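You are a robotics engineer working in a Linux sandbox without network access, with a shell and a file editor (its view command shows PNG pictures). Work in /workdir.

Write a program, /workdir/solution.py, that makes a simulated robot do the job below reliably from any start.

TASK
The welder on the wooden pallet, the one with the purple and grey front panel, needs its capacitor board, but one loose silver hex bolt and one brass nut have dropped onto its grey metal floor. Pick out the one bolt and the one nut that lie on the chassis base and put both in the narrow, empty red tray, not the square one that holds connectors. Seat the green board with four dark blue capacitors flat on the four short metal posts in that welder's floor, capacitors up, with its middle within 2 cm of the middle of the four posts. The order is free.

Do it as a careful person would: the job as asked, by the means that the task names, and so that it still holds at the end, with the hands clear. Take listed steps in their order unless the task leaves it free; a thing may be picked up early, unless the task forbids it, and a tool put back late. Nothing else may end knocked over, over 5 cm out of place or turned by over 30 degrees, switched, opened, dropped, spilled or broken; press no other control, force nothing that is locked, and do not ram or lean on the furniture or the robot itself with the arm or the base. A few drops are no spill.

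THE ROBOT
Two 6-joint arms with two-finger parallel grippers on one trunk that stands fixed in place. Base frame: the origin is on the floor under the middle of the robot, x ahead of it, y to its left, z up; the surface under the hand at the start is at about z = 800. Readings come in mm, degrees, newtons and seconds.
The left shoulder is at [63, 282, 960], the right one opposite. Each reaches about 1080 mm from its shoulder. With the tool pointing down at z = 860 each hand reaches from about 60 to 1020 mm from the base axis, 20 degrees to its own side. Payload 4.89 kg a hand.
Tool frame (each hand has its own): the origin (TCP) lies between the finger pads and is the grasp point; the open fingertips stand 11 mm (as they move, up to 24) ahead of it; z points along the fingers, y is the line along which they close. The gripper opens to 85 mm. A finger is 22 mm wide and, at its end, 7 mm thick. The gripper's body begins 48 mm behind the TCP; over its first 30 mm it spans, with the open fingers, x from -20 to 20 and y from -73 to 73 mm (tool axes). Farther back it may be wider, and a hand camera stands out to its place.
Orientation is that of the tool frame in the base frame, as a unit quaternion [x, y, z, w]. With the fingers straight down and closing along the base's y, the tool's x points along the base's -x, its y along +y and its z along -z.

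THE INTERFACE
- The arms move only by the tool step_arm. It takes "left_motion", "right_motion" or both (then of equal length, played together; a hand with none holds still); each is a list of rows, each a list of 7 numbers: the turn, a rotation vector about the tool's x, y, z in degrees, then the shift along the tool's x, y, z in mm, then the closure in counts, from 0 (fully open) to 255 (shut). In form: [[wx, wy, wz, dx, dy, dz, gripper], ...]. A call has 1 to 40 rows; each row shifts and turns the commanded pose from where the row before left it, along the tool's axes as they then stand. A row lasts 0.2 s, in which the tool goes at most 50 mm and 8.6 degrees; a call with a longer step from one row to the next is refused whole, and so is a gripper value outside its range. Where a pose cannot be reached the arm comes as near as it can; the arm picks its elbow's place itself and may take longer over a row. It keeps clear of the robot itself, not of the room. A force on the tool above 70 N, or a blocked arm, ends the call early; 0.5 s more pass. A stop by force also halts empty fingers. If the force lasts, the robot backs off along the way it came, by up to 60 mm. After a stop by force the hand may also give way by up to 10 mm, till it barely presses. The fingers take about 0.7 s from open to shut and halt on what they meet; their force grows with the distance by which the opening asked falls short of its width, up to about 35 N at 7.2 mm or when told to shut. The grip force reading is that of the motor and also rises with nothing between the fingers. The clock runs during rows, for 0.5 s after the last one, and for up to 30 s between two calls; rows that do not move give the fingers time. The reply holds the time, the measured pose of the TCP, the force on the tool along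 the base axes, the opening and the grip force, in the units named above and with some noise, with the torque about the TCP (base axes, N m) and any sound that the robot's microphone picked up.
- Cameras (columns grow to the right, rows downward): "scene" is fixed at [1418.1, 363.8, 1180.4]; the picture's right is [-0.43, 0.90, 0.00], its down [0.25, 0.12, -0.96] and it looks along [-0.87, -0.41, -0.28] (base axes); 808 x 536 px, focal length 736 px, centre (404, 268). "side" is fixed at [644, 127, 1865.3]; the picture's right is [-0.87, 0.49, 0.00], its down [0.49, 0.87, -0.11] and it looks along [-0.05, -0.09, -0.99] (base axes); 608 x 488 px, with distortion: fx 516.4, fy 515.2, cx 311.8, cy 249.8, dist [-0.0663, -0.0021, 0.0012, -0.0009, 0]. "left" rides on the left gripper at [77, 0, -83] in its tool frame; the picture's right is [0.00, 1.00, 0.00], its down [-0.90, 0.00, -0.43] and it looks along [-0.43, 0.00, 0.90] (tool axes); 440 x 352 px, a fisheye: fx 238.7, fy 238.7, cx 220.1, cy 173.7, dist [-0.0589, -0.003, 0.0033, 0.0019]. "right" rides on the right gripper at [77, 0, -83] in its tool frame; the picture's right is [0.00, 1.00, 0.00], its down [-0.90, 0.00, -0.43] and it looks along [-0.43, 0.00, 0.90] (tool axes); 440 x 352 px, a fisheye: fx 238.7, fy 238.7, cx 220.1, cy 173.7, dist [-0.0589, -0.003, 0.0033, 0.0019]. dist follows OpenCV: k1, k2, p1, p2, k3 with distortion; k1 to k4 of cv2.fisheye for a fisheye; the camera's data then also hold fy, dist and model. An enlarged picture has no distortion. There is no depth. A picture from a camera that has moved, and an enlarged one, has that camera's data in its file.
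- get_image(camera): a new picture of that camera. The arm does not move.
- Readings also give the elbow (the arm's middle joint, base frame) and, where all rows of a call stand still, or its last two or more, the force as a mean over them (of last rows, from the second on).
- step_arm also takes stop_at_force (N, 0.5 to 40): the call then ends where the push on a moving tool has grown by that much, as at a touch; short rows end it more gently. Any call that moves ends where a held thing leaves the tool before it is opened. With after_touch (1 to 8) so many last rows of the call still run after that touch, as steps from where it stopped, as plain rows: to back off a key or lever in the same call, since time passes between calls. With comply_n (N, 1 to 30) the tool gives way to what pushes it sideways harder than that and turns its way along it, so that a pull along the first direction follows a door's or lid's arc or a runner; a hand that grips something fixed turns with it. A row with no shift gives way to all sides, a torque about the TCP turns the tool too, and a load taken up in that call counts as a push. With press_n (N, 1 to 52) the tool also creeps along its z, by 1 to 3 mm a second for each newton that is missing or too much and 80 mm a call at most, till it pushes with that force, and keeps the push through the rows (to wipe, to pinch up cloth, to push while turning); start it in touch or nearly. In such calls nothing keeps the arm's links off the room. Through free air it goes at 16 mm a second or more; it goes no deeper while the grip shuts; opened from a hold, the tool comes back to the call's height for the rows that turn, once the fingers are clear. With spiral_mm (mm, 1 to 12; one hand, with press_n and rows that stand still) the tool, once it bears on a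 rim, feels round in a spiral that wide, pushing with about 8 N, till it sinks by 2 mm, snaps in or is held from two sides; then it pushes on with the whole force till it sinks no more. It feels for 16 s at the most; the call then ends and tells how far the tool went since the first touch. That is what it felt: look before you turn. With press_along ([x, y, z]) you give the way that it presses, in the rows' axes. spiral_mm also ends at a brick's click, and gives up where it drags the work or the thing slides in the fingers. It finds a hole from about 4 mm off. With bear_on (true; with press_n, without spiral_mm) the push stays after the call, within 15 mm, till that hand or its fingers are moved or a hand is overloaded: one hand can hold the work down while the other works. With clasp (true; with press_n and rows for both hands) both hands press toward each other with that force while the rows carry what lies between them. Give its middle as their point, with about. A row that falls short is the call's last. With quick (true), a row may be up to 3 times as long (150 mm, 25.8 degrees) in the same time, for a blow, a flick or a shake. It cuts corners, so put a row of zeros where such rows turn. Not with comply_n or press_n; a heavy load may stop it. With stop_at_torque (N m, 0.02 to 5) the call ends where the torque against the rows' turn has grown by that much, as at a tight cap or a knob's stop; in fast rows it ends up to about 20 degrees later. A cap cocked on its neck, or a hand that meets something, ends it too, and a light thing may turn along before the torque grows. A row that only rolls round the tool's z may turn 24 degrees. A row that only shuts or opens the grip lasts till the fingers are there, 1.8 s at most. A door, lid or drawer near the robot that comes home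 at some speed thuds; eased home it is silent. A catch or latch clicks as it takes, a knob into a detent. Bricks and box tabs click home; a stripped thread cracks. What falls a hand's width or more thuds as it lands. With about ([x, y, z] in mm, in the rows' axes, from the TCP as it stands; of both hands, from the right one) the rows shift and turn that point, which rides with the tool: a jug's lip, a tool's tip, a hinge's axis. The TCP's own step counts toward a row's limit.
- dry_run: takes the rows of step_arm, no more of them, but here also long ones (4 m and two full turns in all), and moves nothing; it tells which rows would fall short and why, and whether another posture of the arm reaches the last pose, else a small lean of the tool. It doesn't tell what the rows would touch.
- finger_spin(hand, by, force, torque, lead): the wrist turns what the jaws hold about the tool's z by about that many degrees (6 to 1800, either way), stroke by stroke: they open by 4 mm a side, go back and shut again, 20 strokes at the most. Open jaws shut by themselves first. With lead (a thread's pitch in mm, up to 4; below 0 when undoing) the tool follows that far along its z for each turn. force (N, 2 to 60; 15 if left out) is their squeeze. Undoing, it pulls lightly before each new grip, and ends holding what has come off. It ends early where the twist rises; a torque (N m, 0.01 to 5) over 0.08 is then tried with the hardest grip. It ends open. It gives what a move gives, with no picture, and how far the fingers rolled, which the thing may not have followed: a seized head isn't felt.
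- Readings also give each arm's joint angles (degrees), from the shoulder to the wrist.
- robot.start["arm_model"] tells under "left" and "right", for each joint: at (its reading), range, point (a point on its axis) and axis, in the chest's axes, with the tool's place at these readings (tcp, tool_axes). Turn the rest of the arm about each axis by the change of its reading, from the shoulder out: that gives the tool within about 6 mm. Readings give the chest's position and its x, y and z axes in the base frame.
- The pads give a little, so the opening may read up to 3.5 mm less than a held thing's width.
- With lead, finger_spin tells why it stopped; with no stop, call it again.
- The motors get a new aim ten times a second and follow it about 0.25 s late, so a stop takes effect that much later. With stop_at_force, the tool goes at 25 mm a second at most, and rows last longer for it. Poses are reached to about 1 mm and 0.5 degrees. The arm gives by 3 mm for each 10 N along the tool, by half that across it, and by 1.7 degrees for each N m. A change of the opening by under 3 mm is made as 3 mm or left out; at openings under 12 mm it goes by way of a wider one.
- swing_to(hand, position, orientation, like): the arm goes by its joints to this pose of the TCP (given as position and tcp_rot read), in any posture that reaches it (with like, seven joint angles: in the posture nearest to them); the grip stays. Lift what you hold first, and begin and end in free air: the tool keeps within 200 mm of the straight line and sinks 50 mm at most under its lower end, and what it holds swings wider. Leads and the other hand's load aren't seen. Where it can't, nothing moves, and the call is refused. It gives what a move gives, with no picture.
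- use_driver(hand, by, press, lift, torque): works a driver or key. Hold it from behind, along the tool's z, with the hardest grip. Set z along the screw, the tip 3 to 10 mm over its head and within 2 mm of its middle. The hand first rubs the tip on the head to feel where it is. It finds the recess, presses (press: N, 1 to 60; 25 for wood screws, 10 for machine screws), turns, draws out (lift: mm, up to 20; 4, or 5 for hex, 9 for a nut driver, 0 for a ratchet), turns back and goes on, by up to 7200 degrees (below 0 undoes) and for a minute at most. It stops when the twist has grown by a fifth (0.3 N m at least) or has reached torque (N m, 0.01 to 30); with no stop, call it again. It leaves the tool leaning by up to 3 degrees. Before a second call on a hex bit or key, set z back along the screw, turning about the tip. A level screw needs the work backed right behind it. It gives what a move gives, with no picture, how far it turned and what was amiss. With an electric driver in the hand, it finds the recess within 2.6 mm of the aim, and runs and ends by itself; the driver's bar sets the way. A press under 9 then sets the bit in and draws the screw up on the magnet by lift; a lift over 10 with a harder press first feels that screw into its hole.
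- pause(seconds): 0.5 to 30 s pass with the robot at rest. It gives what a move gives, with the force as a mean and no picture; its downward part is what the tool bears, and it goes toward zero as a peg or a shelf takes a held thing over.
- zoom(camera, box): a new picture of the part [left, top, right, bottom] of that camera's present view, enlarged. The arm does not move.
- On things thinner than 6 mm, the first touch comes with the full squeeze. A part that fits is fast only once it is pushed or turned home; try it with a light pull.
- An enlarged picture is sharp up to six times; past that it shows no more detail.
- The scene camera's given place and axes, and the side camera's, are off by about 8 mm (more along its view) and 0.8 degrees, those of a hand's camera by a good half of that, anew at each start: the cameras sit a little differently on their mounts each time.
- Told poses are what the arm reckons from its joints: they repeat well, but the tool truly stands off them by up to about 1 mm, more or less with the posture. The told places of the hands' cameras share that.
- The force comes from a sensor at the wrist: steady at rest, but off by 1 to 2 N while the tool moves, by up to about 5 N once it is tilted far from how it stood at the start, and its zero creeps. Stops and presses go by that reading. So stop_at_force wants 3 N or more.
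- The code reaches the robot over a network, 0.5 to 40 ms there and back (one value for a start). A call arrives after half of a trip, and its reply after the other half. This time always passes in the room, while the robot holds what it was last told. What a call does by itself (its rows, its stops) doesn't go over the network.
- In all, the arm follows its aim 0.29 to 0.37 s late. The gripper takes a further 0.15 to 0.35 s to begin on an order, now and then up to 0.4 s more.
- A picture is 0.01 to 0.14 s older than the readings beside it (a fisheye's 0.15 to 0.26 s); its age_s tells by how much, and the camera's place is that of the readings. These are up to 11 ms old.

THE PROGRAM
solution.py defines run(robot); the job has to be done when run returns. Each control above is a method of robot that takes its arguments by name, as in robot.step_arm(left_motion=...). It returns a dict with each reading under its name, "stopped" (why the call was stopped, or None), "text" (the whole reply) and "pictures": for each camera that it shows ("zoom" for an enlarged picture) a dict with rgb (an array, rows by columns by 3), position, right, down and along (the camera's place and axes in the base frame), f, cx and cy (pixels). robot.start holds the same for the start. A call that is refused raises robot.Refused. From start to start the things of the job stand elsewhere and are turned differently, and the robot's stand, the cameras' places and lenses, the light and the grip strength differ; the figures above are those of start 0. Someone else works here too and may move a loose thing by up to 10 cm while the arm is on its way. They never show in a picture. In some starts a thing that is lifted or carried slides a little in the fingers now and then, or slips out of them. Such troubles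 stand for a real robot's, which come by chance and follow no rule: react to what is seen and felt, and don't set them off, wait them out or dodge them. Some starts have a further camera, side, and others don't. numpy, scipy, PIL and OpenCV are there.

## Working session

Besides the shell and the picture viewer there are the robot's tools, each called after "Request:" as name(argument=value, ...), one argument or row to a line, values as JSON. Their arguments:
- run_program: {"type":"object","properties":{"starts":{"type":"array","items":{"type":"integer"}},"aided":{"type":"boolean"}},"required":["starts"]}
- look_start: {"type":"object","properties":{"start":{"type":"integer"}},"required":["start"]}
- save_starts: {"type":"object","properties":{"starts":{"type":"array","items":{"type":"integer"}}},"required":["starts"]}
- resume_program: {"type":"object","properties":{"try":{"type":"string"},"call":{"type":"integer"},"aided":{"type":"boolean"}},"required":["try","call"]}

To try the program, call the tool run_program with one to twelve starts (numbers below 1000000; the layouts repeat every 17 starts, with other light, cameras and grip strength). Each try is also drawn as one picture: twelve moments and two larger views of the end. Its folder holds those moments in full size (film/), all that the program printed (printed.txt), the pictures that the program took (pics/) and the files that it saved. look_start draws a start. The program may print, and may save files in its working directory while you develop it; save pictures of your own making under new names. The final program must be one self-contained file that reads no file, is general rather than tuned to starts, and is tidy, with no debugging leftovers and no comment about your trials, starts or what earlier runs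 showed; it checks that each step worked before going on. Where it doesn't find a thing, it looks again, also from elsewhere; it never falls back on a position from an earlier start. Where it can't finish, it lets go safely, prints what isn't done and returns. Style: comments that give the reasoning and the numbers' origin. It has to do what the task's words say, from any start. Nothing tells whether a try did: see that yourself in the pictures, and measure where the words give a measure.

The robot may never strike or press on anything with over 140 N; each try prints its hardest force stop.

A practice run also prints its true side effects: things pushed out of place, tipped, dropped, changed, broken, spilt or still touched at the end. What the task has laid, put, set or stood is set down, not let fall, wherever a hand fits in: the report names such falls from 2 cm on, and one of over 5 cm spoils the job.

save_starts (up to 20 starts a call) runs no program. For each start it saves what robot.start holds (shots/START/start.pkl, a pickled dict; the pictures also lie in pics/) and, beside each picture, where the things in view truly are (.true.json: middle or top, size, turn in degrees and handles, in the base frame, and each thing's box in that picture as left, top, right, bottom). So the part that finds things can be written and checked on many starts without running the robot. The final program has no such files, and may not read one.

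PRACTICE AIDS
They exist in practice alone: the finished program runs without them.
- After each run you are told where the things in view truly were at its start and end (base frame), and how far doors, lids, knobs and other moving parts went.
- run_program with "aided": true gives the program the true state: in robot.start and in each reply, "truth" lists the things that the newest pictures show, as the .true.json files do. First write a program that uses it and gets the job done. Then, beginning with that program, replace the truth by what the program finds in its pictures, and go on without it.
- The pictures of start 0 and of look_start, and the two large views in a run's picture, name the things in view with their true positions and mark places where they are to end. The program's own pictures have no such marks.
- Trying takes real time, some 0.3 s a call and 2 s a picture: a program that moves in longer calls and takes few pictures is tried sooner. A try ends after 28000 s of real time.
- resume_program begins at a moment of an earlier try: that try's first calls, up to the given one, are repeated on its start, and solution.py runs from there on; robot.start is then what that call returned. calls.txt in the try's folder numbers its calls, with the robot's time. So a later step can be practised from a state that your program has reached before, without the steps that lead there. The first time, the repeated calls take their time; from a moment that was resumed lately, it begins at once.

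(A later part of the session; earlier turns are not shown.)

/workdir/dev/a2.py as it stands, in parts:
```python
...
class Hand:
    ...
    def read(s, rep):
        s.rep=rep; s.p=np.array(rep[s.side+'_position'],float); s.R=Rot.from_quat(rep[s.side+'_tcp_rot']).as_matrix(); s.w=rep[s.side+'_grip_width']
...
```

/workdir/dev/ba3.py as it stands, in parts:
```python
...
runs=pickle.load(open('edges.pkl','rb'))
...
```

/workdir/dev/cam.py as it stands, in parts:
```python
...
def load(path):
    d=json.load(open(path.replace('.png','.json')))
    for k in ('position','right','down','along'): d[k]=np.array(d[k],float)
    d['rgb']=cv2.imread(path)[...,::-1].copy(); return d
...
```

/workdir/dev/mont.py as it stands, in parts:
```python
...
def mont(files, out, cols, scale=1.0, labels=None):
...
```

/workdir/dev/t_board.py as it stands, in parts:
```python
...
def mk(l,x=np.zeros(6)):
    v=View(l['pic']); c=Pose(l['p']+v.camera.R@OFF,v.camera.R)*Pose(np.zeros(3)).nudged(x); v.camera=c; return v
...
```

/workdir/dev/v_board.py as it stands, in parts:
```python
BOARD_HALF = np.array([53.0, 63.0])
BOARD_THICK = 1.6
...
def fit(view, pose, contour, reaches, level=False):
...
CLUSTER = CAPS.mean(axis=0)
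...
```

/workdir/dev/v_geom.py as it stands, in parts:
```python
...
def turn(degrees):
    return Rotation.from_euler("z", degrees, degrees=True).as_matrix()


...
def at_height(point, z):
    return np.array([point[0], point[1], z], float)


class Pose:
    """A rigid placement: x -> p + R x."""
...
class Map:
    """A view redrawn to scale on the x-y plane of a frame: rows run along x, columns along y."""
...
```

```bash
cd /workdir; ls; ls dev; cat dev/v_geom.py; cat dev/v_board.py
```

```text
dev
pics
runs
shots
solution.py
start0
a1.py
a2.py
ba.py
ba2.py
ba3.py
base.py
cam.py
e1.py
edges.pkl
list.py
list2.py
m1.png
m2.png
m3.png
mont.py
mounts.py
showlog.py
t_board.py
v_board.py
v_geom.py
import cv2
import numpy as np
from scipy.ndimage import gaussian_filter1d
from scipy.optimize import least_squares
from scipy.spatial.transform import Rotation

UP = np.array([0.0, 0.0, 1.0])


def turn(degrees):
    return Rotation.from_euler("z", degrees, degrees=True).as_matrix()


def unit(v):
    return v / np.linalg.norm(v, axis=-1, keepdims=True)


def wrap(degrees, period=360.0):
    return (degrees + period / 2) % period - period / 2


def at_height(point, z):
    return np.array([point[0], point[1], z], float)


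class Pose:
    """A rigid placement: x -> p + R x."""

    def __init__(self, p, R=np.eye(3)):
        self.p, self.R = np.array(p, float), R

    def __call__(self, points):
        return self.p + np.asarray(points, float) @ self.R.T

    def __mul__(self, other):
        return Pose(self(other.p), self.R @ other.R)

    def inverse(self):
        return Pose(-self.R.T @ self.p, self.R.T)

    def shifted(self, by):
        return Pose(self.p + by, self.R)

    def nudged(self, x):
        """Shifted by x[:3] and turned about its own origin by the rotation vector x[3:] (degrees)."""
        return Pose(self.p + x[:3], Rotation.from_rotvec(x[3:], degrees=True).as_matrix() @ self.R)

    @property
    def yaw(self):
        return np.degrees(np.arctan2(-self.R[0, 1], self.R[1, 1]))

    @property
    def tilt(self):
        return np.degrees(np.arccos(np.clip(self.R[2, 2], -1, 1)))


class View:
    """A picture together with the pose of its camera (x right, y down, z along the view)."""

    def __init__(self, picture, camera=None):
        self.lens = picture
        self.rgb = np.asarray(picture["rgb"], np.float32)
        self.camera = camera or Pose(picture["position"], np.column_stack(
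            [picture["right"], picture["down"], picture["along"]]))

    def pixels(self, points):
        x, y, z = np.moveaxis(self.camera.inverse()(points), -1, 0)
        lens, r = self.lens, np.maximum(np.hypot(x, y), 1e-9)
        angle = np.arctan2(r, z)
        if lens.get("model") == "fisheye":
            radius = angle * (1 + sum(k * angle ** (2 * i + 2) for i, k in enumerate(lens["dist"])))
        else:
            radius = np.tan(np.minimum(angle, 1.3))
            if lens.get("model") == "radial":
                radius = radius * (1 + lens["dist"][0] * np.minimum(radius, 1.5) ** 2)
        return np.stack([lens["cx"] + lens["f"] * radius * x / r,
                         lens["cy"] + lens.get("fy", lens["f"]) * radius * y / r], -1)

    def colours(self, points):
        uv = (self.pixels(points) - 0.5).astype(np.float32)
        return cv2.remap(self.rgb, uv[..., 0], uv[..., 1], cv2.INTER_LINEAR, borderMode=cv2.BORDER_REPLICATE)

    def shows(self, points):
        uv = self.pixels(points)
        return ((uv > 2) & (uv < np.array(self.rgb.shape[1::-1]) - 2)).all(-1)


class Map:
    """A view redrawn to scale on the x-y plane of a frame: rows run along x, columns along y."""

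    def __init__(self, view, frame, half, step):
        self.view, self.frame, self.step = view, frame, step
        nx, ny = (np.broadcast_to(half, 2) / step).astype(int)
        self.x, self.y = np.mgrid[-nx:nx + 1, -ny:ny + 1] * step
        self.points = frame(np.stack([self.x, self.y, 0 * self.x], -1))
        self.seen = view.shows(self.points)
        self.rgb = view.colours(self.points)

    def best(self, score):
        cell = np.unravel_index(np.argmax(score), score.shape)
        return score[cell], self.points[cell]

BOARD_HALF = np.array([53.0, 63.0])
BOARD_THICK = 1.6
CAPS = np.array([[-5.5, 4.7, 50.0], [-3.7, 37.8, 50.0], [28.9, 4.6, 50.0], [30.1, 38.6, 50.0]])
CAP_RADIUS, LID_RADIUS = 15.0, 11.5
POSTS = np.array([[x, y, 0.0] for x in (-46, 46) for y in (-56, 56)])
POST_RADIUS, POST_HOLE = 4.5, 2.1


def tones(rgb):
    """Brightness, red against green and blue against yellow, as log ratios: shading and exposure
    then shift them instead of scaling them. The 25 keeps the grain of dark places small."""
    r, g, b = np.moveaxis(np.log(rgb + 25), -1, 0)
    return np.stack([(r + g + b) / 3, r - g, b - (r + g) / 2], -1)


EDGE_WEIGHTS = np.array([1.0, 3.0, 3.0], np.float32)


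def circles(centres, radius, count):
    a = np.arange(count) * 2 * np.pi / count
    normals = np.tile(np.column_stack([np.cos(a), np.sin(a), 0 * a]), (len(centres), 1))
    return np.repeat(centres, count, axis=0) + radius * normals, normals


def find_edges(view, pose, points, normals, reach):
    step = 0.1
    offsets = np.arange(-reach - 1, reach + 1.01, step)
    p, n = pose(points), normals @ pose.R.T
    along = np.cross(pose.R[:, 2], n)
    line = p[:, None] + offsets[:, None] * n[:, None]
    profile = tones(sum(view.colours(line + s * along[:, None]) for s in (-0.4, 0, 0.4)) / 3)
    slope = np.linalg.norm(gaussian_filter1d(profile, 0.3 / step, axis=1, order=1) * EDGE_WEIGHTS, axis=-1) / step
    pick = np.argmax(slope * np.clip(1.5 - np.abs(offsets) / reach, 0, 1), axis=1)
    rows = np.arange(len(p))
    good = (slope[rows, pick] > 0.05) & view.shows(p) & (np.abs(offsets[pick]) < reach)
    planes = unit(np.cross(line[rows, pick] - view.camera.p, along))
    return points[good], planes[good] @ view.camera.R


def misses(camera, pose, edges):
    points, planes = edges
    return np.sum(camera.inverse()(pose(points)) * planes, axis=1)


def fit(view, pose, contour, reaches, level=False):
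    free = np.array([1, 1, 1, not level, not level, 1.0])
    for reach in reaches:
        points, normals = contour(pose.inverse()(view.camera.p))
        edges = find_edges(view, pose, points, normals, reach)
        pose = pose.nudged(free * least_squares(
            lambda x: np.append(misses(view.camera, pose.nudged(free * x), edges), 0.03 * x),
            np.zeros(6), loss="cauchy", f_scale=0.15 * reach).x)
    edges = find_edges(view, pose, points, normals, 2.5)
    close = np.abs(misses(view.camera, pose, edges)) < 0.5
    return pose, close.sum() / len(points), (edges[0][close], edges[1][close])


def lid_contour(eye):
    return circles(CAPS, LID_RADIUS, 24)


def board_contour(eye):
    points, normals = [], []
    for n in np.array([[1.0, 0, 0], [-1, 0, 0], [0, 1, 0], [0, -1, 0]]):
        side = np.cross(UP, n)
        out, length = np.abs(n[:2]) @ BOARD_HALF, np.abs(side[:2]) @ BOARD_HALF
        z = 0.0 if eye @ n > out else BOARD_THICK
        for s in np.arange(2 - length, length - 1, 2.5):
            p = out * n + s * side + z * UP
            ray = p + np.linspace(0, CAPS[0, 2], 9)[:, None] * (eye - p) / (eye - p)[2]
            if np.linalg.norm(ray[:, None, :2] - CAPS[:, :2], axis=-1).min() > CAP_RADIUS + 2:
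                points.append(p)
                normals.append(n)
    lids = lid_contour(eye)
    return np.vstack([lids[0], *points]), np.vstack([lids[1], *normals])


def ring_score(chart, channel, inner, edge, outer):
    """How much higher the channel is just outside a circle of radius edge than just inside it."""
    n = int(outer / chart.step) + 1
    r = np.hypot(*np.mgrid[-n:n + 1, -n:n + 1]) * chart.step
    outside, inside = (r > edge) & (r <= outer), (r >= inner) & (r <= edge)
    return cv2.filter2D(channel, -1, outside / outside.sum() - inside / inside.sum()) * chart.seen


def find_pattern(chart, score, pattern, yaws):
    score = np.sqrt(np.maximum(cv2.dilate(score, np.ones((3, 3))), 0))
    n = int(np.linalg.norm(pattern, axis=1).max() / chart.step) + 2
    padded, (h, w) = np.pad(score, n), score.shape
    found = []
    for yaw in yaws:
        cells = np.round(pattern @ turn(yaw).T / chart.step).astype(int) + n
        value, point = chart.best(np.prod([padded[i:i + h, j:j + w] for i, j, _ in cells], axis=0))
        found.append((np.sqrt(value), Pose(point, chart.frame.R @ turn(yaw))))
    return max(found, key=lambda f: f[0])


CLUSTER = CAPS.mean(axis=0)


def find_board(view, guess, spread, yaws=range(0, 90, 3), quarters=(0, 90, 180, 270)):
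    chart = Map(view, guess * Pose(CLUSTER), spread + 45, 0.7)
    value, top = find_pattern(chart, ring_score(chart, tones(chart.rgb)[..., 2], 8.5, LID_RADIUS, 14.5), CAPS - CLUSTER, yaws)
    fits = []
    for quarter in quarters:
        pose = fit(view, top * Pose(-turn(quarter) @ CLUSTER, turn(quarter)), lid_contour, (2.5, 1.5))[0]
        fits.append(fit(view, pose, board_contour, (6, 3, 1.5, 1)))
    return max(fits, key=lambda f: f[1]) + (value, [round(f[1], 2) for f in fits])
```

```bash
cd /workdir; cat dev/a2.py; cat dev/t_board.py; cat dev/ba3.py; cat dev/mont.py dev/showlog.py
```

```text
import pickle
import numpy as np, cv2
from scipy.spatial.transform import Rotation as Rot
np.set_printoptions(suppress=True, precision=1, linewidth=200)
UP=np.array([0,0,1.0])
DOWN = np.diag([-1.0, 1.0, -1.0])
def turn(deg): return Rot.from_euler('z',deg,degrees=True).as_matrix()
def tool(yaw=0,lean=0): return turn(yaw)@Rot.from_euler('y',-lean,degrees=True).as_matrix()@DOWN
def tip_ahead(w): return 11+np.sqrt(57.5**2-(w/2-5.6)**2)-44
def project(c,P):
    q=(np.asarray(P,float)-c['position'])@np.array([c['right'],c['down'],c['along']]).T
    x,y,z=q[...,0],q[...,1],q[...,2]
    r=np.hypot(x,y); t=np.arctan2(r,z); k=c['dist']; td=t*(1+k[0]*t**2+k[1]*t**4+k[2]*t**6+k[3]*t**8); s=td/np.maximum(r,1e-9)
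    return np.stack([c['f']*x*s+c['cx'],c['fy']*y*s+c['cy']],-1)
LOG=[]; T={}
_out=open('trace.txt','w')
_print=print
def print(*a): _print(*a,file=_out,flush=True)
class Hand:
    def __init__(s, robot, side):
        s.r=robot; s.side=side; s.count=0; s.read(robot.start); s.lens=robot.start['pictures'][side]
        s.mount=s.R.T@(s.lens['position']-s.p); s.axes=np.array([s.lens[k] for k in('right','down','along')])@s.R
    def read(s, rep):
        s.rep=rep; s.p=np.array(rep[s.side+'_position'],float); s.R=Rot.from_quat(rep[s.side+'_tcp_rot']).as_matrix(); s.w=rep[s.side+'_grip_width']
    def span(s,p,R):
        sg=1 if s.side=='right' else -1
        W=p-242*R[:,2]-np.array([60,-420*sg,960]); az=np.arctan2(W[1],W[0])-sg*np.arcsin(133.5/np.hypot(*W[:2]))
        n=np.array([-np.sin(az),np.cos(az),0]); a=np.cross(R[:,2],n); a/=np.linalg.norm(a)
        v=W-100*a; return np.linalg.norm(v-n*(v@n))
    def lean_for(s,pts,yaw,least=0):
        for l in range(least,40):
            if all(s.span(np.array(p,float),tool(yaw,l))<800 for p in pts): return l
    def go(s,*way,mm=40,deg=7,still=2,tag='',**kw):
        rows=[]; p,R=s.p,s.R
        for q,Q in way:
            w=Rot.from_matrix(R.T@Q).as_rotvec(); d=np.array(q,float)-p
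            n=max(1,int(np.ceil(max(np.linalg.norm(d)/mm,np.degrees(np.linalg.norm(w))/deg))))
            for k in range(n):
                rows.append([*np.degrees(w/n),*(R.T@d/n),s.count]); R=R@Rot.from_rotvec(w/n).as_matrix()
            p=np.array(q,float)
        rows+= [[0]*6+[s.count]]*still
        rows=[[float(v) for v in r] for r in rows]
        for i in range(0,len(rows),40):
            rep=s.r.step_arm(**{s.side+'_motion':rows[i:i+40]},**kw); s.read(rep)
            if rep['stopped']: break
        print('go',tag,s.side,p,'err',s.p-p,'%.2f'%np.degrees(Rot.from_matrix(R.T@s.R).magnitude()),rep['stopped'],'F',rep[s.side+'_force'],'M',rep[s.side+'_moment'],'w',s.w,rep[s.side+'_grasp_force'],'t',rep['time'],[l for l in rep['text'].split('\n') if not l.startswith(('left','right','chest','time'))])
        return rep
    def jaws(s,w):
        s.count=int(np.clip(round((85.2-w)*3),0,255)); rep=s.r.step_arm(**{s.side+'_motion':[[0,0,0,0,0,0,s.count]]}); s.read(rep)
        print('jaws',w,'->',s.w,rep[s.side+'_grasp_force'],rep[s.side+'_force'],s.p,rep['time']); return rep
    def look(s,tag,P=None,half=None):
        if P is None: rep=s.r.get_image(camera=s.side); pic=rep['pictures'][s.side]
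        else:
            A=s.axes@s.R.T; c=dict(s.lens,position=s.p+s.R@s.mount,right=A[0],down=A[1],along=A[2])
            u,v=project(c,P); h=c['f']*np.arctan(half/np.linalg.norm(P-c['position']))
            box=[int(max(0,u-h)),int(max(0,v-h)),int(min(440,u+h)),int(min(352,v+h))]
            rep=s.r.zoom(camera=s.side,box=box); pic=rep['pictures']['zoom']
        t=rep.get('truth',[]); t=t.get('things',t) if isinstance(t,dict) else t
        for x in t:
            n=x['name']
            if n in KEY:
                c0=np.array(x.get('centre',x.get('top')))
                if n in T and (np.abs(c0-T[n][0]).max()>2): print('   TRUTH',n,T[n][0],'->',c0,x['yaw'],x.get('tilt'))
                T[n]=(c0,x['yaw'],x.get('tilt'))
        LOG.append(dict(tag=tag,pic=pic,p=s.p,R=s.R,w=s.w,side=s.side,truth={x['name']:x for x in t if x['name'] in KEY},T=dict(T)))
KEY=['hex bolt','brass nut','red bolt tray','capacitor board','welder chassis board standoffs']
def view(P,R,rng): return P-R@(np.array([77,0,-83.])+rng*np.array([-.43,0,.903])),R
def tcp_for(corner,R,w):
    """TCP that puts the lowest line of the finger tips at `corner`"""
    lean=np.degrees(np.arcsin(-R[2,0]))
    return np.array(corner,float)-R@np.array([11*np.clip(lean/10,0,1),0,tip_ahead(w)])+UP*11*(1-np.clip(lean/10,0,1))*np.sin(np.radians(lean))
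def small(h,name):
    C,cy=T[KEY[4]][0],T[KEY[4]][1]+90
    for attempt in range(3):
        P=T[name][0].copy(); yaw=0
        lean=h.lean_for([P+[5,0,20],P+[5,0,70]],yaw,10); R=tool(yaw,lean); print('lean',lean)
        gate=C+turn(cy)@[-190,45,0]; gate[2]=930
        h.count=int((85.2-34)*3)
        if h.p[0]<gate[0]+20: h.go((gate,R),still=0)
        h.go((tcp_for([P[0]-30,P[1],860],R,34),R)); h.look('hover '+name,P,45)
        P=T[name][0].copy(); off=-3 if name=='brass nut' else -1
        h.go((tcp_for([P[0]+off,P[1],825],R,34),R),mm=20); h.look('near '+name,P,25)
        if np.linalg.norm(T[name][0]-P)>3: continue
        h.go((tcp_for([P[0]+off,P[1],805],R,34),R),mm=1.5,still=0,stop_at_force=4,tag='touch')
        print('   touch corner z',h.p[2]-tcp_for([0,0,0],R,34)[2])
        h.go((h.p,R),tag='rest');
        h.go((h.p+UP*2,R)); h.jaws(0); h.look('grip '+name,h.p+h.R@[5,0,20],25)
        h.go((h.p+UP*35,R),mm=15); h.look('held '+name,h.p+h.R@[5,0,20],25)
        if h.w>3: break
    z=h.p[2]; gate[2]=z; mid=C+turn(cy)@[-40,45,0]; mid[2]=z
    Y=T['red bolt tray'][0]; az=np.degrees(np.arctan2(Y[1]+420,Y[0]-60))-8
    l2=h.lean_for([Y+[20,20,20],Y+[20,20,100]],az,10); R2=tool(az,l2); print('tray lean',l2)
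    rep=h.go((mid,R),(gate,R),(gate+UP*40,R),(Y+turn(az)@[-40,0,100],R2),mm=25,tag='carry')
    if rep['stopped']:
        h.look('slip'); h.count=0; h.go((h.p+[-30,0,90],tool(0,0))); h.look('slip2'); h.look('slip3',T[name][0],80); return
    h.look('tray held zoom',Y,120)
    Y,yy=T['red bolt tray'][:2]; e=turn(yy)@[0,1,0]; Q=Y+e*(16 if name=='brass nut' else -16)
    l2=h.lean_for([Q+[0,0,20],Q+[0,0,60]],az,10); R2=tool(az,l2)
    rep=h.go((tcp_for([Q[0],Q[1],835],R2,12),R2),mm=25); h.look('tray near',Y,70)
    rep=h.go((tcp_for([Q[0],Q[1],812],R2,12),R2),mm=10,still=0)
    rep=h.go((tcp_for([Q[0],Q[1],795],R2,12),R2),mm=1.5,still=0,stop_at_force=4,tag='touch tray')
    print('   touch corner z',h.p[2]-tcp_for([0,0,0],R2,12)[2])
    h.go((h.p+UP*1.5,R2)); h.jaws(h.w+10); h.go((h.p+UP*60,R2),mm=15,still=0)
    h.count=0; h.go((Y+turn(az)@[-60,0,120],R2)); h.look('tray after',Y,80)
def board(h):
    C,cy=T[KEY[4]][0],T[KEY[4]][1]+90
    G=np.array([12,21,0.]); goal=C+turn(cy)@G
    lean=h.lean_for([goal+[0,0,35],goal+[0,0,70]],cy,10); print('board lean',lean)
    h.count=0
    for k in range(3):
        B,by=T['capacitor board'][0],T['capacitor board'][1]+90; R=tool(by,lean); g=B+turn(by)@G; g[2]=852
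        h.go((g+UP*100-turn(by)@[20,0,0],R)); h.look('board hover',B,95)
        if np.linalg.norm(T['capacitor board'][0]-B)>2: continue
        h.go((g+UP*30,R),mm=25); h.look('board near',B,95)
        if np.linalg.norm(T['capacitor board'][0]-B)<2: break
    g-=R[:,2]*5-UP*-6
    h.go((g,R),mm=8,stop_at_force=8); h.jaws(0); h.look('board grip')
    h.go((g+UP*40,R),mm=12); h.look('board held zoom',B+[-25,0,25],62); h.look('board held')
    R2=tool(cy,lean); gate=C+turn(cy)@[-230,21,0]; gate[2]=h.p[2]
    over=goal+(g-(B+turn(by)@G))*[1,1,0]; over[2]=h.p[2]
    rep=h.go((gate,R2),(over,R2),mm=20,tag='carry board')
    h.look('board over'); h.look('board over zoom',C+[-25,0,25],62)
    if rep['stopped']:
        h.count=0; h.go((h.p+[0,0,90],R)); h.look('slip2'); h.look('slip3',T['capacitor board'][0],100); return
    h.go((over-UP*12,R2),mm=6,still=0)
    h.go((over-UP*30,R2),mm=1.2,still=0,stop_at_force=5,tag='seat'); h.go((h.p,R2))
    h.look('board seated',C+[-25,0,5],62)
    h.jaws(80); h.go((h.p+UP*35,R2),mm=12,still=0); h.count=0; h.go((h.p+[-40,0,50],R2)); h.look('board after',C+UP*10,100)
    h.go((h.p+[-150,0,80],tool(0,0)))
def run(robot):
    t=robot.start['truth']; t=t.get('things',t) if isinstance(t,dict) else t
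    for x in t:
        if x['name'] in KEY: T[x['name']]=(np.array(x.get('centre',x.get('top'))),x['yaw'],x.get('tilt'))
    try:
        h=Hand(robot,'right'); l=Hand(robot,'left')
        l.go(([330,620,1150],tool(30,0)),still=0)
        h.go(([h.p[0]-50,h.p[1],1150],tool()),([500,80,1170],tool(0,0))); h.look('survey')
        B=T['capacitor board'][0]
        for yaw,lean in ((-70,-10),(0,15),(70,-10)):
            h.go(view(B,tool(yaw,lean),230)); h.look('calib',B,100); B=T['capacitor board'][0]
        h.go(([640,-110,1080],tool(0,18))); h.look('chassis far'); h.look('chassis far zoom',np.array([900,-110,815.]),230)
        C=T[KEY[4]][0]
        h.go((C+[-100,0,150],tool(0,8))); h.look('chassis',C,130)
        h.go((C+[-50,0,90],tool(0,15))); h.look('chassis2',C,100)
        small(h,'brass nut'); small(h,'hex bolt'); board(h)
    finally:
        pickle.dump(LOG,open('log.pkl','wb'))
import pickle,glob,sys,time
exec(open('v_geom.py').read()); exec(open('v_board.py').read())
np.set_printoptions(suppress=True, precision=2, linewidth=200)
AX=np.array([[0,1,0],[-.9027,0,-.4303],[-.4303,0,.9027]]); OFF=AX@[77,0,-82.5]
def mk(l,x=np.zeros(6)):
    v=View(l['pic']); c=Pose(l['p']+v.camera.R@OFF,v.camera.R)*Pose(np.zeros(3)).nudged(x); v.camera=c; return v
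if __name__=='__main__':
  runs=[]
  for f in sorted(glob.glob('../runs/00[45]_*/log.pkl')):
    L=pickle.load(open(f,'rb')); V=[l for l in L if l['tag']=='calib']; B=V[0]['T']['capacitor board'][0]*[1,1,0]+[0,0,800]
    t=time.time(); R=[find_board(mk(l),Pose(B),20) for l in V]
    print(f[8:20],[(round(r[1],2),round(r[3],2),r[4]) for r in R].__repr__().replace('np.float64','').replace('np.float32',''),'%.1f'%(time.time()-t))
    runs.append((f,V,B,[r[2] for r in R]))
  pickle.dump(runs,open('edges.pkl','wb'))
from t_board import *
runs=pickle.load(open('edges.pkl','rb'))
cams=[[mk(l).camera for l in r[1]] for r in runs]
def adj(pts,z):
    p=pts.copy(); top=p[:,2]>20; k=np.argmin(np.linalg.norm(p[:,None]-CAPS,axis=-1),1); n=unit(p-CAPS[k])
    p[top]+=(z[:12].reshape(4,3)[k]+n*z[12])[top]; p[~top,:2]*=1+z[13:15]/BOARD_HALF; return p
def rr(i,x,z):
    f,V,B,E=runs[i]; b=Pose(B).nudged(np.r_[x[6:9],0,0,x[9]])
    return np.concatenate([misses(c*Pose(np.zeros(3)).nudged(x[:6]),b,(adj(e[0],z),e[1])) for c,e in zip(cams[i],E)]+[x[:3]/4,x[3:6]/.35])
n=len(runs); z=np.zeros(15+10*n)
for it in range(5):
    J=[];r=[]
    for i in range(n):
        x=z[15+10*i:25+10*i]; e=rr(i,x,z[:15]); j=np.zeros((len(e),len(z)))
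        for k in range(15): d=np.zeros(15); d[k]=1e-3; j[:,k]=(rr(i,x,z[:15]+d)-e)/1e-3
        for k in range(10): d=np.zeros(10); d[k]=1e-3; j[:,15+10*i+k]=(rr(i,x+d,z[:15])-e)/1e-3
        J.append(j); r.append(e)
    J=np.vstack(J); r=np.concatenate(r); z-=np.linalg.solve(J.T@J,J.T@r)
print(CAPS+z[:12].reshape(4,3),LID_RADIUS+z[12],BOARD_HALF+z[13:15])
for i in range(n):
    x=z[15+10*i:25+10*i]; e=rr(i,x,z[:15]); print(runs[i][0][8:20],x,'med %.2f p90 %.2f'%(np.median(abs(e)),np.percentile(abs(e),90)))
import sys, cv2, numpy as np
def mont(files, out, cols, scale=1.0, labels=None):
    ims=[cv2.imread(f) if isinstance(f,str) else f for f in files]
    ims=[cv2.resize(i,None,fx=scale,fy=scale,interpolation=cv2.INTER_AREA if scale<1 else cv2.INTER_CUBIC) for i in ims]
    h=max(i.shape[0] for i in ims); w=max(i.shape[1] for i in ims)
    rows=(len(ims)+cols-1)//cols
    M=np.zeros((rows*h,cols*w,3),np.uint8)
    for k,i in enumerate(ims):
        r,c=divmod(k,cols); i=i.copy()
        lab=labels[k] if labels else (files[k][-28:] if isinstance(files[k],str) else str(k))
        cv2.putText(i,str(lab),(4,14),0,0.45,(0,255,255),1)
        M[r*h:r*h+i.shape[0],c*w:c*w+i.shape[1]]=i
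    cv2.imwrite(out,M)
if __name__=='__main__':
    mont(sys.argv[4:],sys.argv[1],int(sys.argv[2]),float(sys.argv[3]))
import sys,pickle,cv2
sys.path.insert(0,'/workdir/dev')
from mont import mont
L=pickle.load(open(sys.argv[1],'rb')); sel=L[int(sys.argv[2]):int(sys.argv[3])] if len(sys.argv)>2 else L
mont([l['pic']['rgb'][...,::-1].copy() for l in sel],'/workdir/dev/m1.png',int(sys.argv[4]) if len(sys.argv)>4 else 5,float(sys.argv[5]) if len(sys.argv)>5 else 0.8,[l['tag'] for l in sel]); print(len(L))
```

```bash
cd /workdir; python3 dev/showlog.py runs/005_start11/log.pkl 0 28 7 0.62; nproc; ps aux | grep python | head
```

```text
31
2
agent     2193  0.0  0.0   4320  2604 ?        S    12:57   0:00 grep python
```

View /workdir/dev/m1.png

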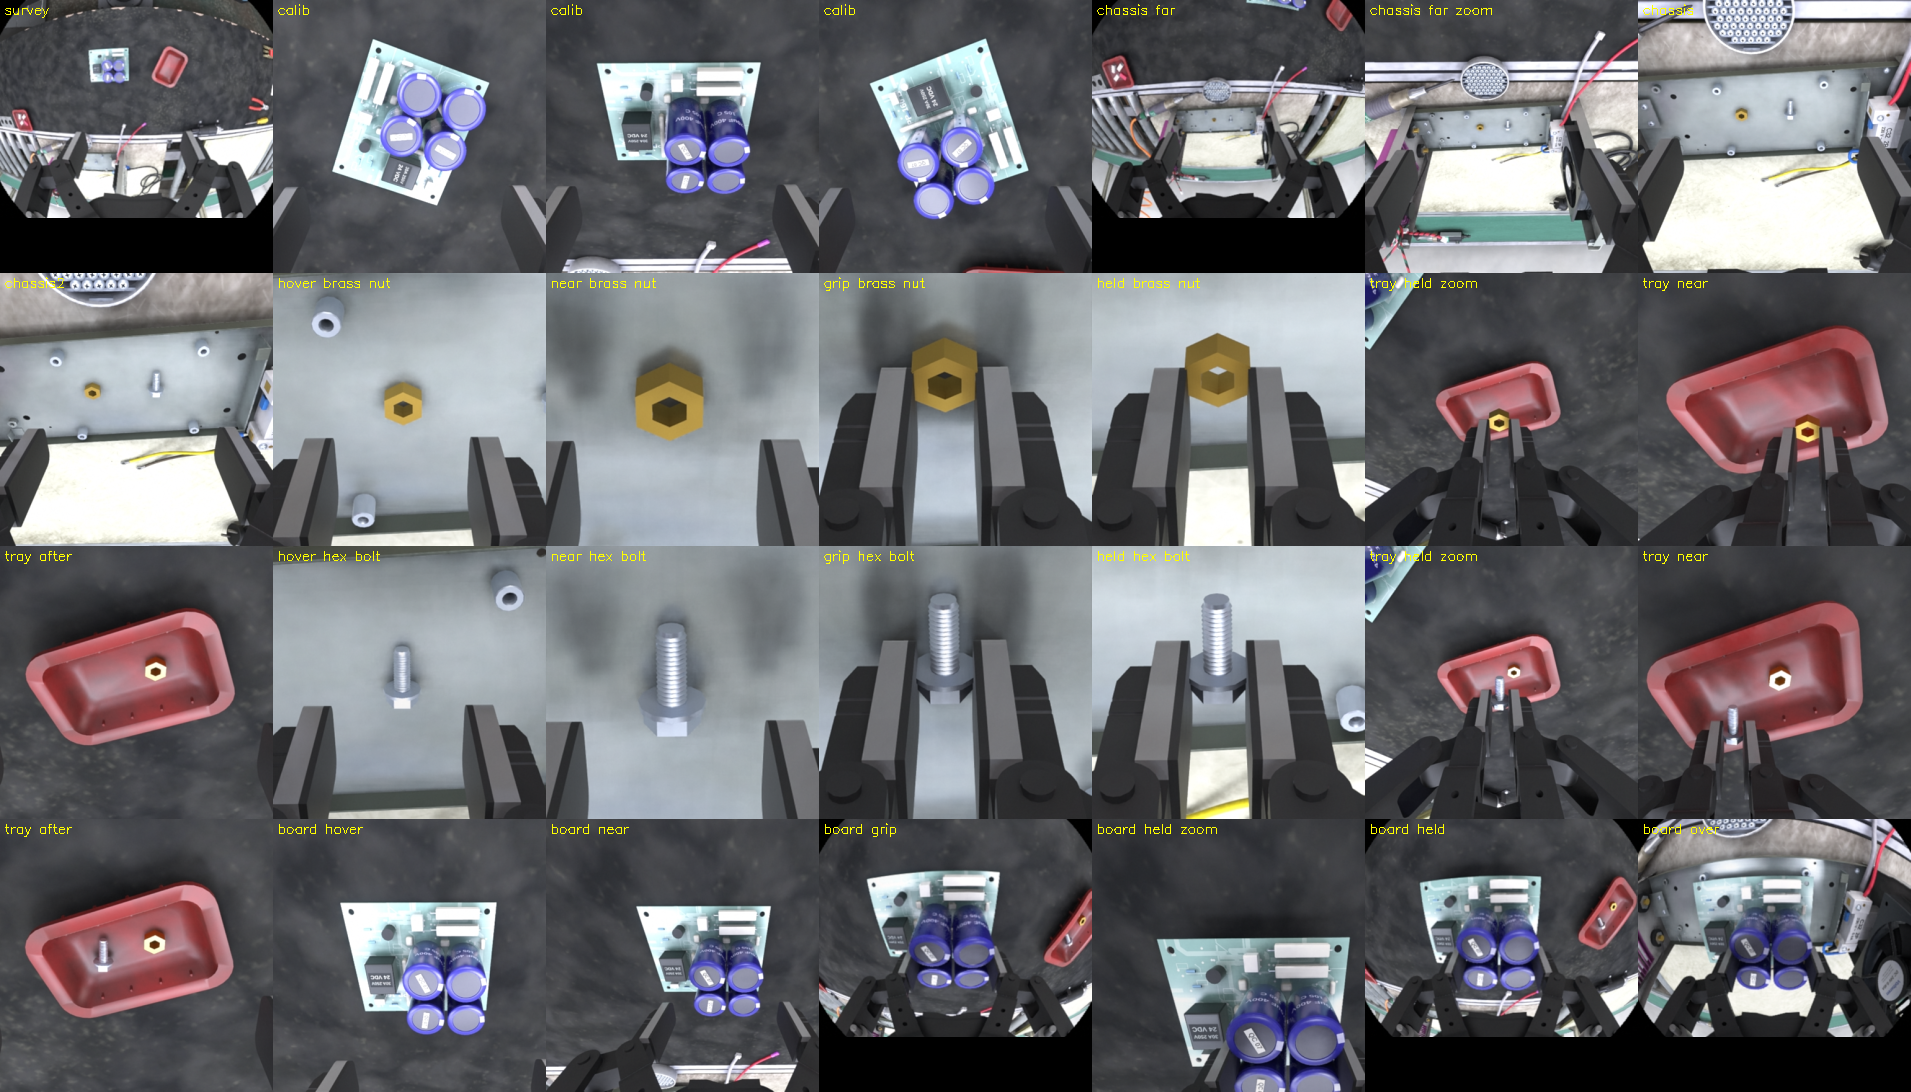

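View /workdir/start0/pics/000_side.png

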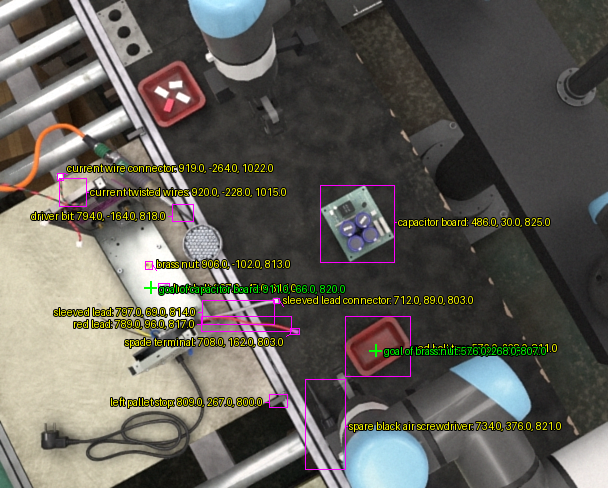

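```bash
cd /workdir/dev; python3 - <<'E'
import re
s=open('v_board.py').read()
s=s.replace("[[-5.5, 4.7, 50.0], [-3.7, 37.8, 50.0], [28.9, 4.6, 50.0], [30.1, 38.6, 50.0]]","[[-6.2, 4.9, 50.3], [-4.4, 37.9, 50.3], [28.4, 5.0, 50.3], [29.4, 38.9, 50.3]]").replace("15.0, 11.5","15.0, 11.2")
s=s.replace("""        pose = fit(view, top * Pose(-turn(quarter) @ CLUSTER, turn(quarter)), lid_contour, (2.5, 1.5))[0]
        fits.append(fit(view, pose, board_contour, (6, 3, 1.5, 1)))""","""        pose = fit(view, top * Pose(-turn(quarter) @ CLUSTER, turn(quarter)), board_contour, (5, 2.5), level=True)[0]
        fits.append(fit(view, pose, board_contour, (2, 1)))""")
open('v_board.py','w').write(s)
s=open('ba3.py').read()
s=s.replace("J=np.vstack(J); r=np.concatenate(r);","P=np.zeros((2,len(z))); P[0,13]=P[1,14]=300; J.append(P); r.append(P@z); J=np.vstack(J); r=np.concatenate(r);")
open('ba3.py','w').write(s)
E
export OMP_NUM_THREADS=1; timeout 300 python3 t_board.py; timeout 200 python3 ba3.py
```

```text
004_start4/l [((0.89), (0.36), [(0.89), (0.33), (0.38), (0.37)]), ((0.96), (0.31), [(0.96), (0.43), (0.49), (0.41)]), ((0.98), (0.34), [(0.98), (0.42), (0.4), (0.35)]), ((0.97), (0.34), [(0.97), (0.26), (0.38), (0.38)])] 1.0
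005_start0/l [((1.0), (0.31), [(1.0), (0.39), (0.45), (0.36)]), ((0.99), (0.3), [(0.99), (0.36), (0.32), (0.35)]), ((0.89), (0.36), [(0.89), (0.39), (0.4), (0.41)])] 0.7
005_start1/l [((1.0), (0.38), [(1.0), (0.41), (0.39), (0.33)]), ((0.93), (0.34), [(0.93), (0.35), (0.31), (0.37)]), ((0.94), (0.36), [(0.94), (0.3), (0.36), (0.3)])] 0.7
005_start10/ [((1.0), (0.37), [(1.0), (0.45), (0.41), (0.39)]), ((1.0), (0.36), [(1.0), (0.47), (0.48), (0.4)]), ((0.82), (0.38), [(0.82), (0.34), (0.4), (0.4)])] 0.7
005_start11/ [((0.92), (0.19), [(0.92), (0.32), (0.19), (0.25)]), ((0.94), (0.27), [(0.94), (0.33), (0.26), (0.29)]), ((0.77), (0.34), [(0.77), (0.29), (0.25), (0.28)])] 0.6
005_start12/ [((0.92), (0.33), [(0.92), (0.38), (0.41), (0.35)]), ((0.93), (0.33), [(0.93), (0.47), (0.5), (0.4)]), ((0.85), (0.36), [(0.85), (0.4), (0.4), (0.36)])] 0.7
005_start2/l [((0.97), (0.27), [(0.97), (0.39), (0.45), (0.3)]), ((0.99), (0.36), [(0.99), (0.44), (0.4), (0.4)]), ((0.86), (0.31), [(0.86), (0.33), (0.45), (0.34)])] 0.7
005_start3/l [((1.0), (0.34), [(1.0), (0.32), (0.36), (0.24)]), ((0.99), (0.36), [(0.99), (0.42), (0.45), (0.36)]), ((0.88), (0.36), [(0.88), (0.34), (0.38), (0.26)])] 0.7
005_start5/l [((1.0), (0.32), [(1.0), (0.44), (0.46), (0.38)]), ((0.95), (0.32), [(0.95), (0.37), (0.33), (0.46)]), ((0.94), (0.36), [(0.94), (0.43), (0.45), (0.39)])] 0.7
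005_start6/l [((0.98), (0.29), [(0.98), (0.36), (0.34), (0.28)]), ((0.99), (0.33), [(0.99), (0.4), (0.36), (0.34)]), ((0.86), (0.33), [(0.86), (0.33), (0.34), (0.31)])] 0.7
005_start7/l [((0.96), (0.32), [(0.96), (0.45), (0.45), (0.29)]), ((0.94), (0.32), [(0.94), (0.37), (0.42), (0.37)]), ((0.89), (0.33), [(0.89), (0.39), (0.44), (0.29)])] 0.7
005_start8/l [((0.98), (0.35), [(0.98), (0.38), (0.43), (0.32)]), ((0.99), (0.37), [(0.99), (0.4), (0.42), (0.39)]), ((0.88), (0.36), [(0.88), (0.4), (0.39), (0.36)])] 0.7
005_start9/l [((1.0), (0.3), [(1.0), (0.35), (0.37), (0.26)]), ((0.97), (0.31), [(0.97), (0.36), (0.24), (0.31)]), ((0.82), (0.34), [(0.82), (0.32), (0.3), (0.25)])] 0.7
[[-6.    4.54 49.61]
 [-4.1  37.58 49.71]
 [28.73  4.64 49.83]
 [29.7  38.62 49.89]] 11.143121660279345 [53. 63.]
004_start4/l [ 1.63 -0.03  0.59 -0.04  0.15  0.13  0.08 -0.27  1.28  0.08] med 0.09 p90 0.24
005_start0/l [ 3.49 -0.96 -7.33 -0.27  0.16 -0.12  0.18 -0.33  0.81 -0.03] med 0.07 p90 0.22
005_start1/l [ 1.07 -1.    2.41 -0.38  0.39  0.05 -0.11  0.15  0.81 -0.08] med 0.07 p90 0.20
005_start10/ [-5.07  1.72  1.98 -0.03  0.25 -0.1   0.34 -0.15  0.27 -0.53] med 0.08 p90 0.27
005_start11/ [ 1.5  -0.6  -7.05 -0.37  0.32  0.06 -0.02 -0.07  1.    0.3 ] med 0.07 p90 0.23
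005_start12/ [ 0.42 -0.1   3.21 -0.27 -0.16 -0.19 -0.35  0.12  1.28  0.48] med 0.09 p90 0.26
005_start2/l [ 0.66 -3.39  4.66  0.07 -0.01 -0.01  0.24 -0.15  1.22  0.15] med 0.08 p90 0.23
005_start3/l [-1.1  -3.77  5.71 -0.35  0.44  0.14 -0.41 -0.56  1.14  0.06] med 0.09 p90 0.25
005_start5/l [ 0.29 -2.56 -9.7   0.22 -0.2  -0.13  0.05 -0.01  1.61 -0.1 ] med 0.07 p90 0.21
005_start6/l [ 1.78  0.25 -1.49 -0.19  0.16  0.22 -0.2  -0.78  1.2  -0.03] med 0.08 p90 0.22
005_start7/l [-0.46  1.68  8.37  0.2  -0.35  0.   -0.38 -0.03  0.37 -0.04] med 0.09 p90 0.27
005_start8/l [ 0.05  1.08  2.76  0.09  0.26 -0.04 -0.86 -0.66  0.46  0.29] med 0.10 p90 0.25
005_start9/l [-3.61 -4.49 -9.1  -0.02  0.23  0.28 -0.19 -0.45  1.15  0.29] med 0.07 p90 0.22
```

```bash
cd /workdir/dev; python3 - <<'E'
s=open('ba3.py').read()
s=s.replace("p[~top,:2]*=1+z[13:15]/BOARD_HALF;","p[(~top)&(pts[:,2]<1),2]+=z[13]; p[(~top)&(pts[:,2]>1),2]+=z[14];")
s=s.replace("P=np.zeros((2,len(z))); P[0,13]=P[1,14]=300;","P=np.zeros((1,len(z))); P[0,15+8::10]=100;")
s=s.replace("BOARD_HALF+z[13:15]","z[13:15]+[0,BOARD_THICK]")
s+="pickle.dump({runs[i][0]:z[15+10*i:21+10*i] for i in range(n)},open('mounts.pkl','wb'))\n"
open('ba4.py','w').write(s)
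E
export OMP_NUM_THREADS=1; timeout 200 python3 ba4.py
cat > t_show.py <<'E'
from t_board import *
from mont import mont
M=pickle.load(open('mounts.pkl','rb'))
def logs():
    for f in sorted(M): yield f,pickle.load(open(f,'rb')),M[f]
def bgr(c): return np.ascontiguousarray(np.clip(c.rgb,0,255).astype(np.uint8)[...,::-1])
CH='welder chassis board standoffs'
if __name__=='__main__':
    ims=[];lab=[]
    for f,L,x in logs():
        l=[l for l in L if l['tag']==sys.argv[1]][0]; C=l['T'][CH][0]
        ims.append(bgr(Map(mk(l,x),Pose(at_height(C,820),turn(4)),(85,135),0.6))); lab.append(f[8:20])
    mont(ims[:12],'m1.png',4,1,lab)
E
python3 t_show.py "chassis far zoom"
```

```text
[[-5.97  4.49 50.41]
 [-4.07 37.4  50.51]
 [28.64  4.57 50.52]
 [29.63 38.43 50.57]] 11.096596790216145 [1.41 1.74]
004_start4/l [ 1.58  0.69  1.46  0.16  0.16  0.21  0.08 -0.25  0.31  0.01] med 0.07 p90 0.21
005_start0/l [ 3.4  -0.26 -6.46 -0.07  0.18 -0.06  0.18 -0.3  -0.17 -0.07] med 0.05 p90 0.19
005_start1/l [ 1.   -0.33  3.25 -0.19  0.4   0.11 -0.11  0.18 -0.14 -0.11] med 0.05 p90 0.19
005_start10/ [-5.08  2.38  2.82  0.16  0.25 -0.05  0.33 -0.13 -0.66 -0.56] med 0.06 p90 0.25
005_start11/ [ 1.43  0.08 -6.16 -0.17  0.34  0.12 -0.02 -0.05  0.01  0.26] med 0.06 p90 0.22
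005_start12/ [ 0.35  0.54  4.08 -0.08 -0.15 -0.14 -0.36  0.14  0.3   0.45] med 0.09 p90 0.26
005_start2/l [ 0.59 -2.72  5.52  0.27  0.01  0.05  0.23 -0.13  0.23  0.11] med 0.07 p90 0.20
005_start3/l [-1.15 -3.11  6.57 -0.15  0.46  0.19 -0.41 -0.54  0.16  0.03] med 0.07 p90 0.22
005_start5/l [ 0.24 -1.83 -8.81  0.43 -0.18 -0.07  0.04  0.02  0.61 -0.14] med 0.07 p90 0.21
005_start6/l [ 1.72  0.92 -0.63  0.    0.18  0.29 -0.2  -0.76  0.24 -0.07] med 0.07 p90 0.20
005_start7/l [-0.5   2.29  9.21  0.39 -0.34  0.06 -0.38 -0.01 -0.57 -0.08] med 0.09 p90 0.25
005_start8/l [-0.02  1.71  3.61  0.28  0.27  0.02 -0.86 -0.64 -0.48  0.26] med 0.08 p90 0.25
005_start9/l [-3.62 -3.75 -8.22  0.19  0.23  0.34 -0.2  -0.42  0.15  0.25] med 0.07 p90 0.21
```

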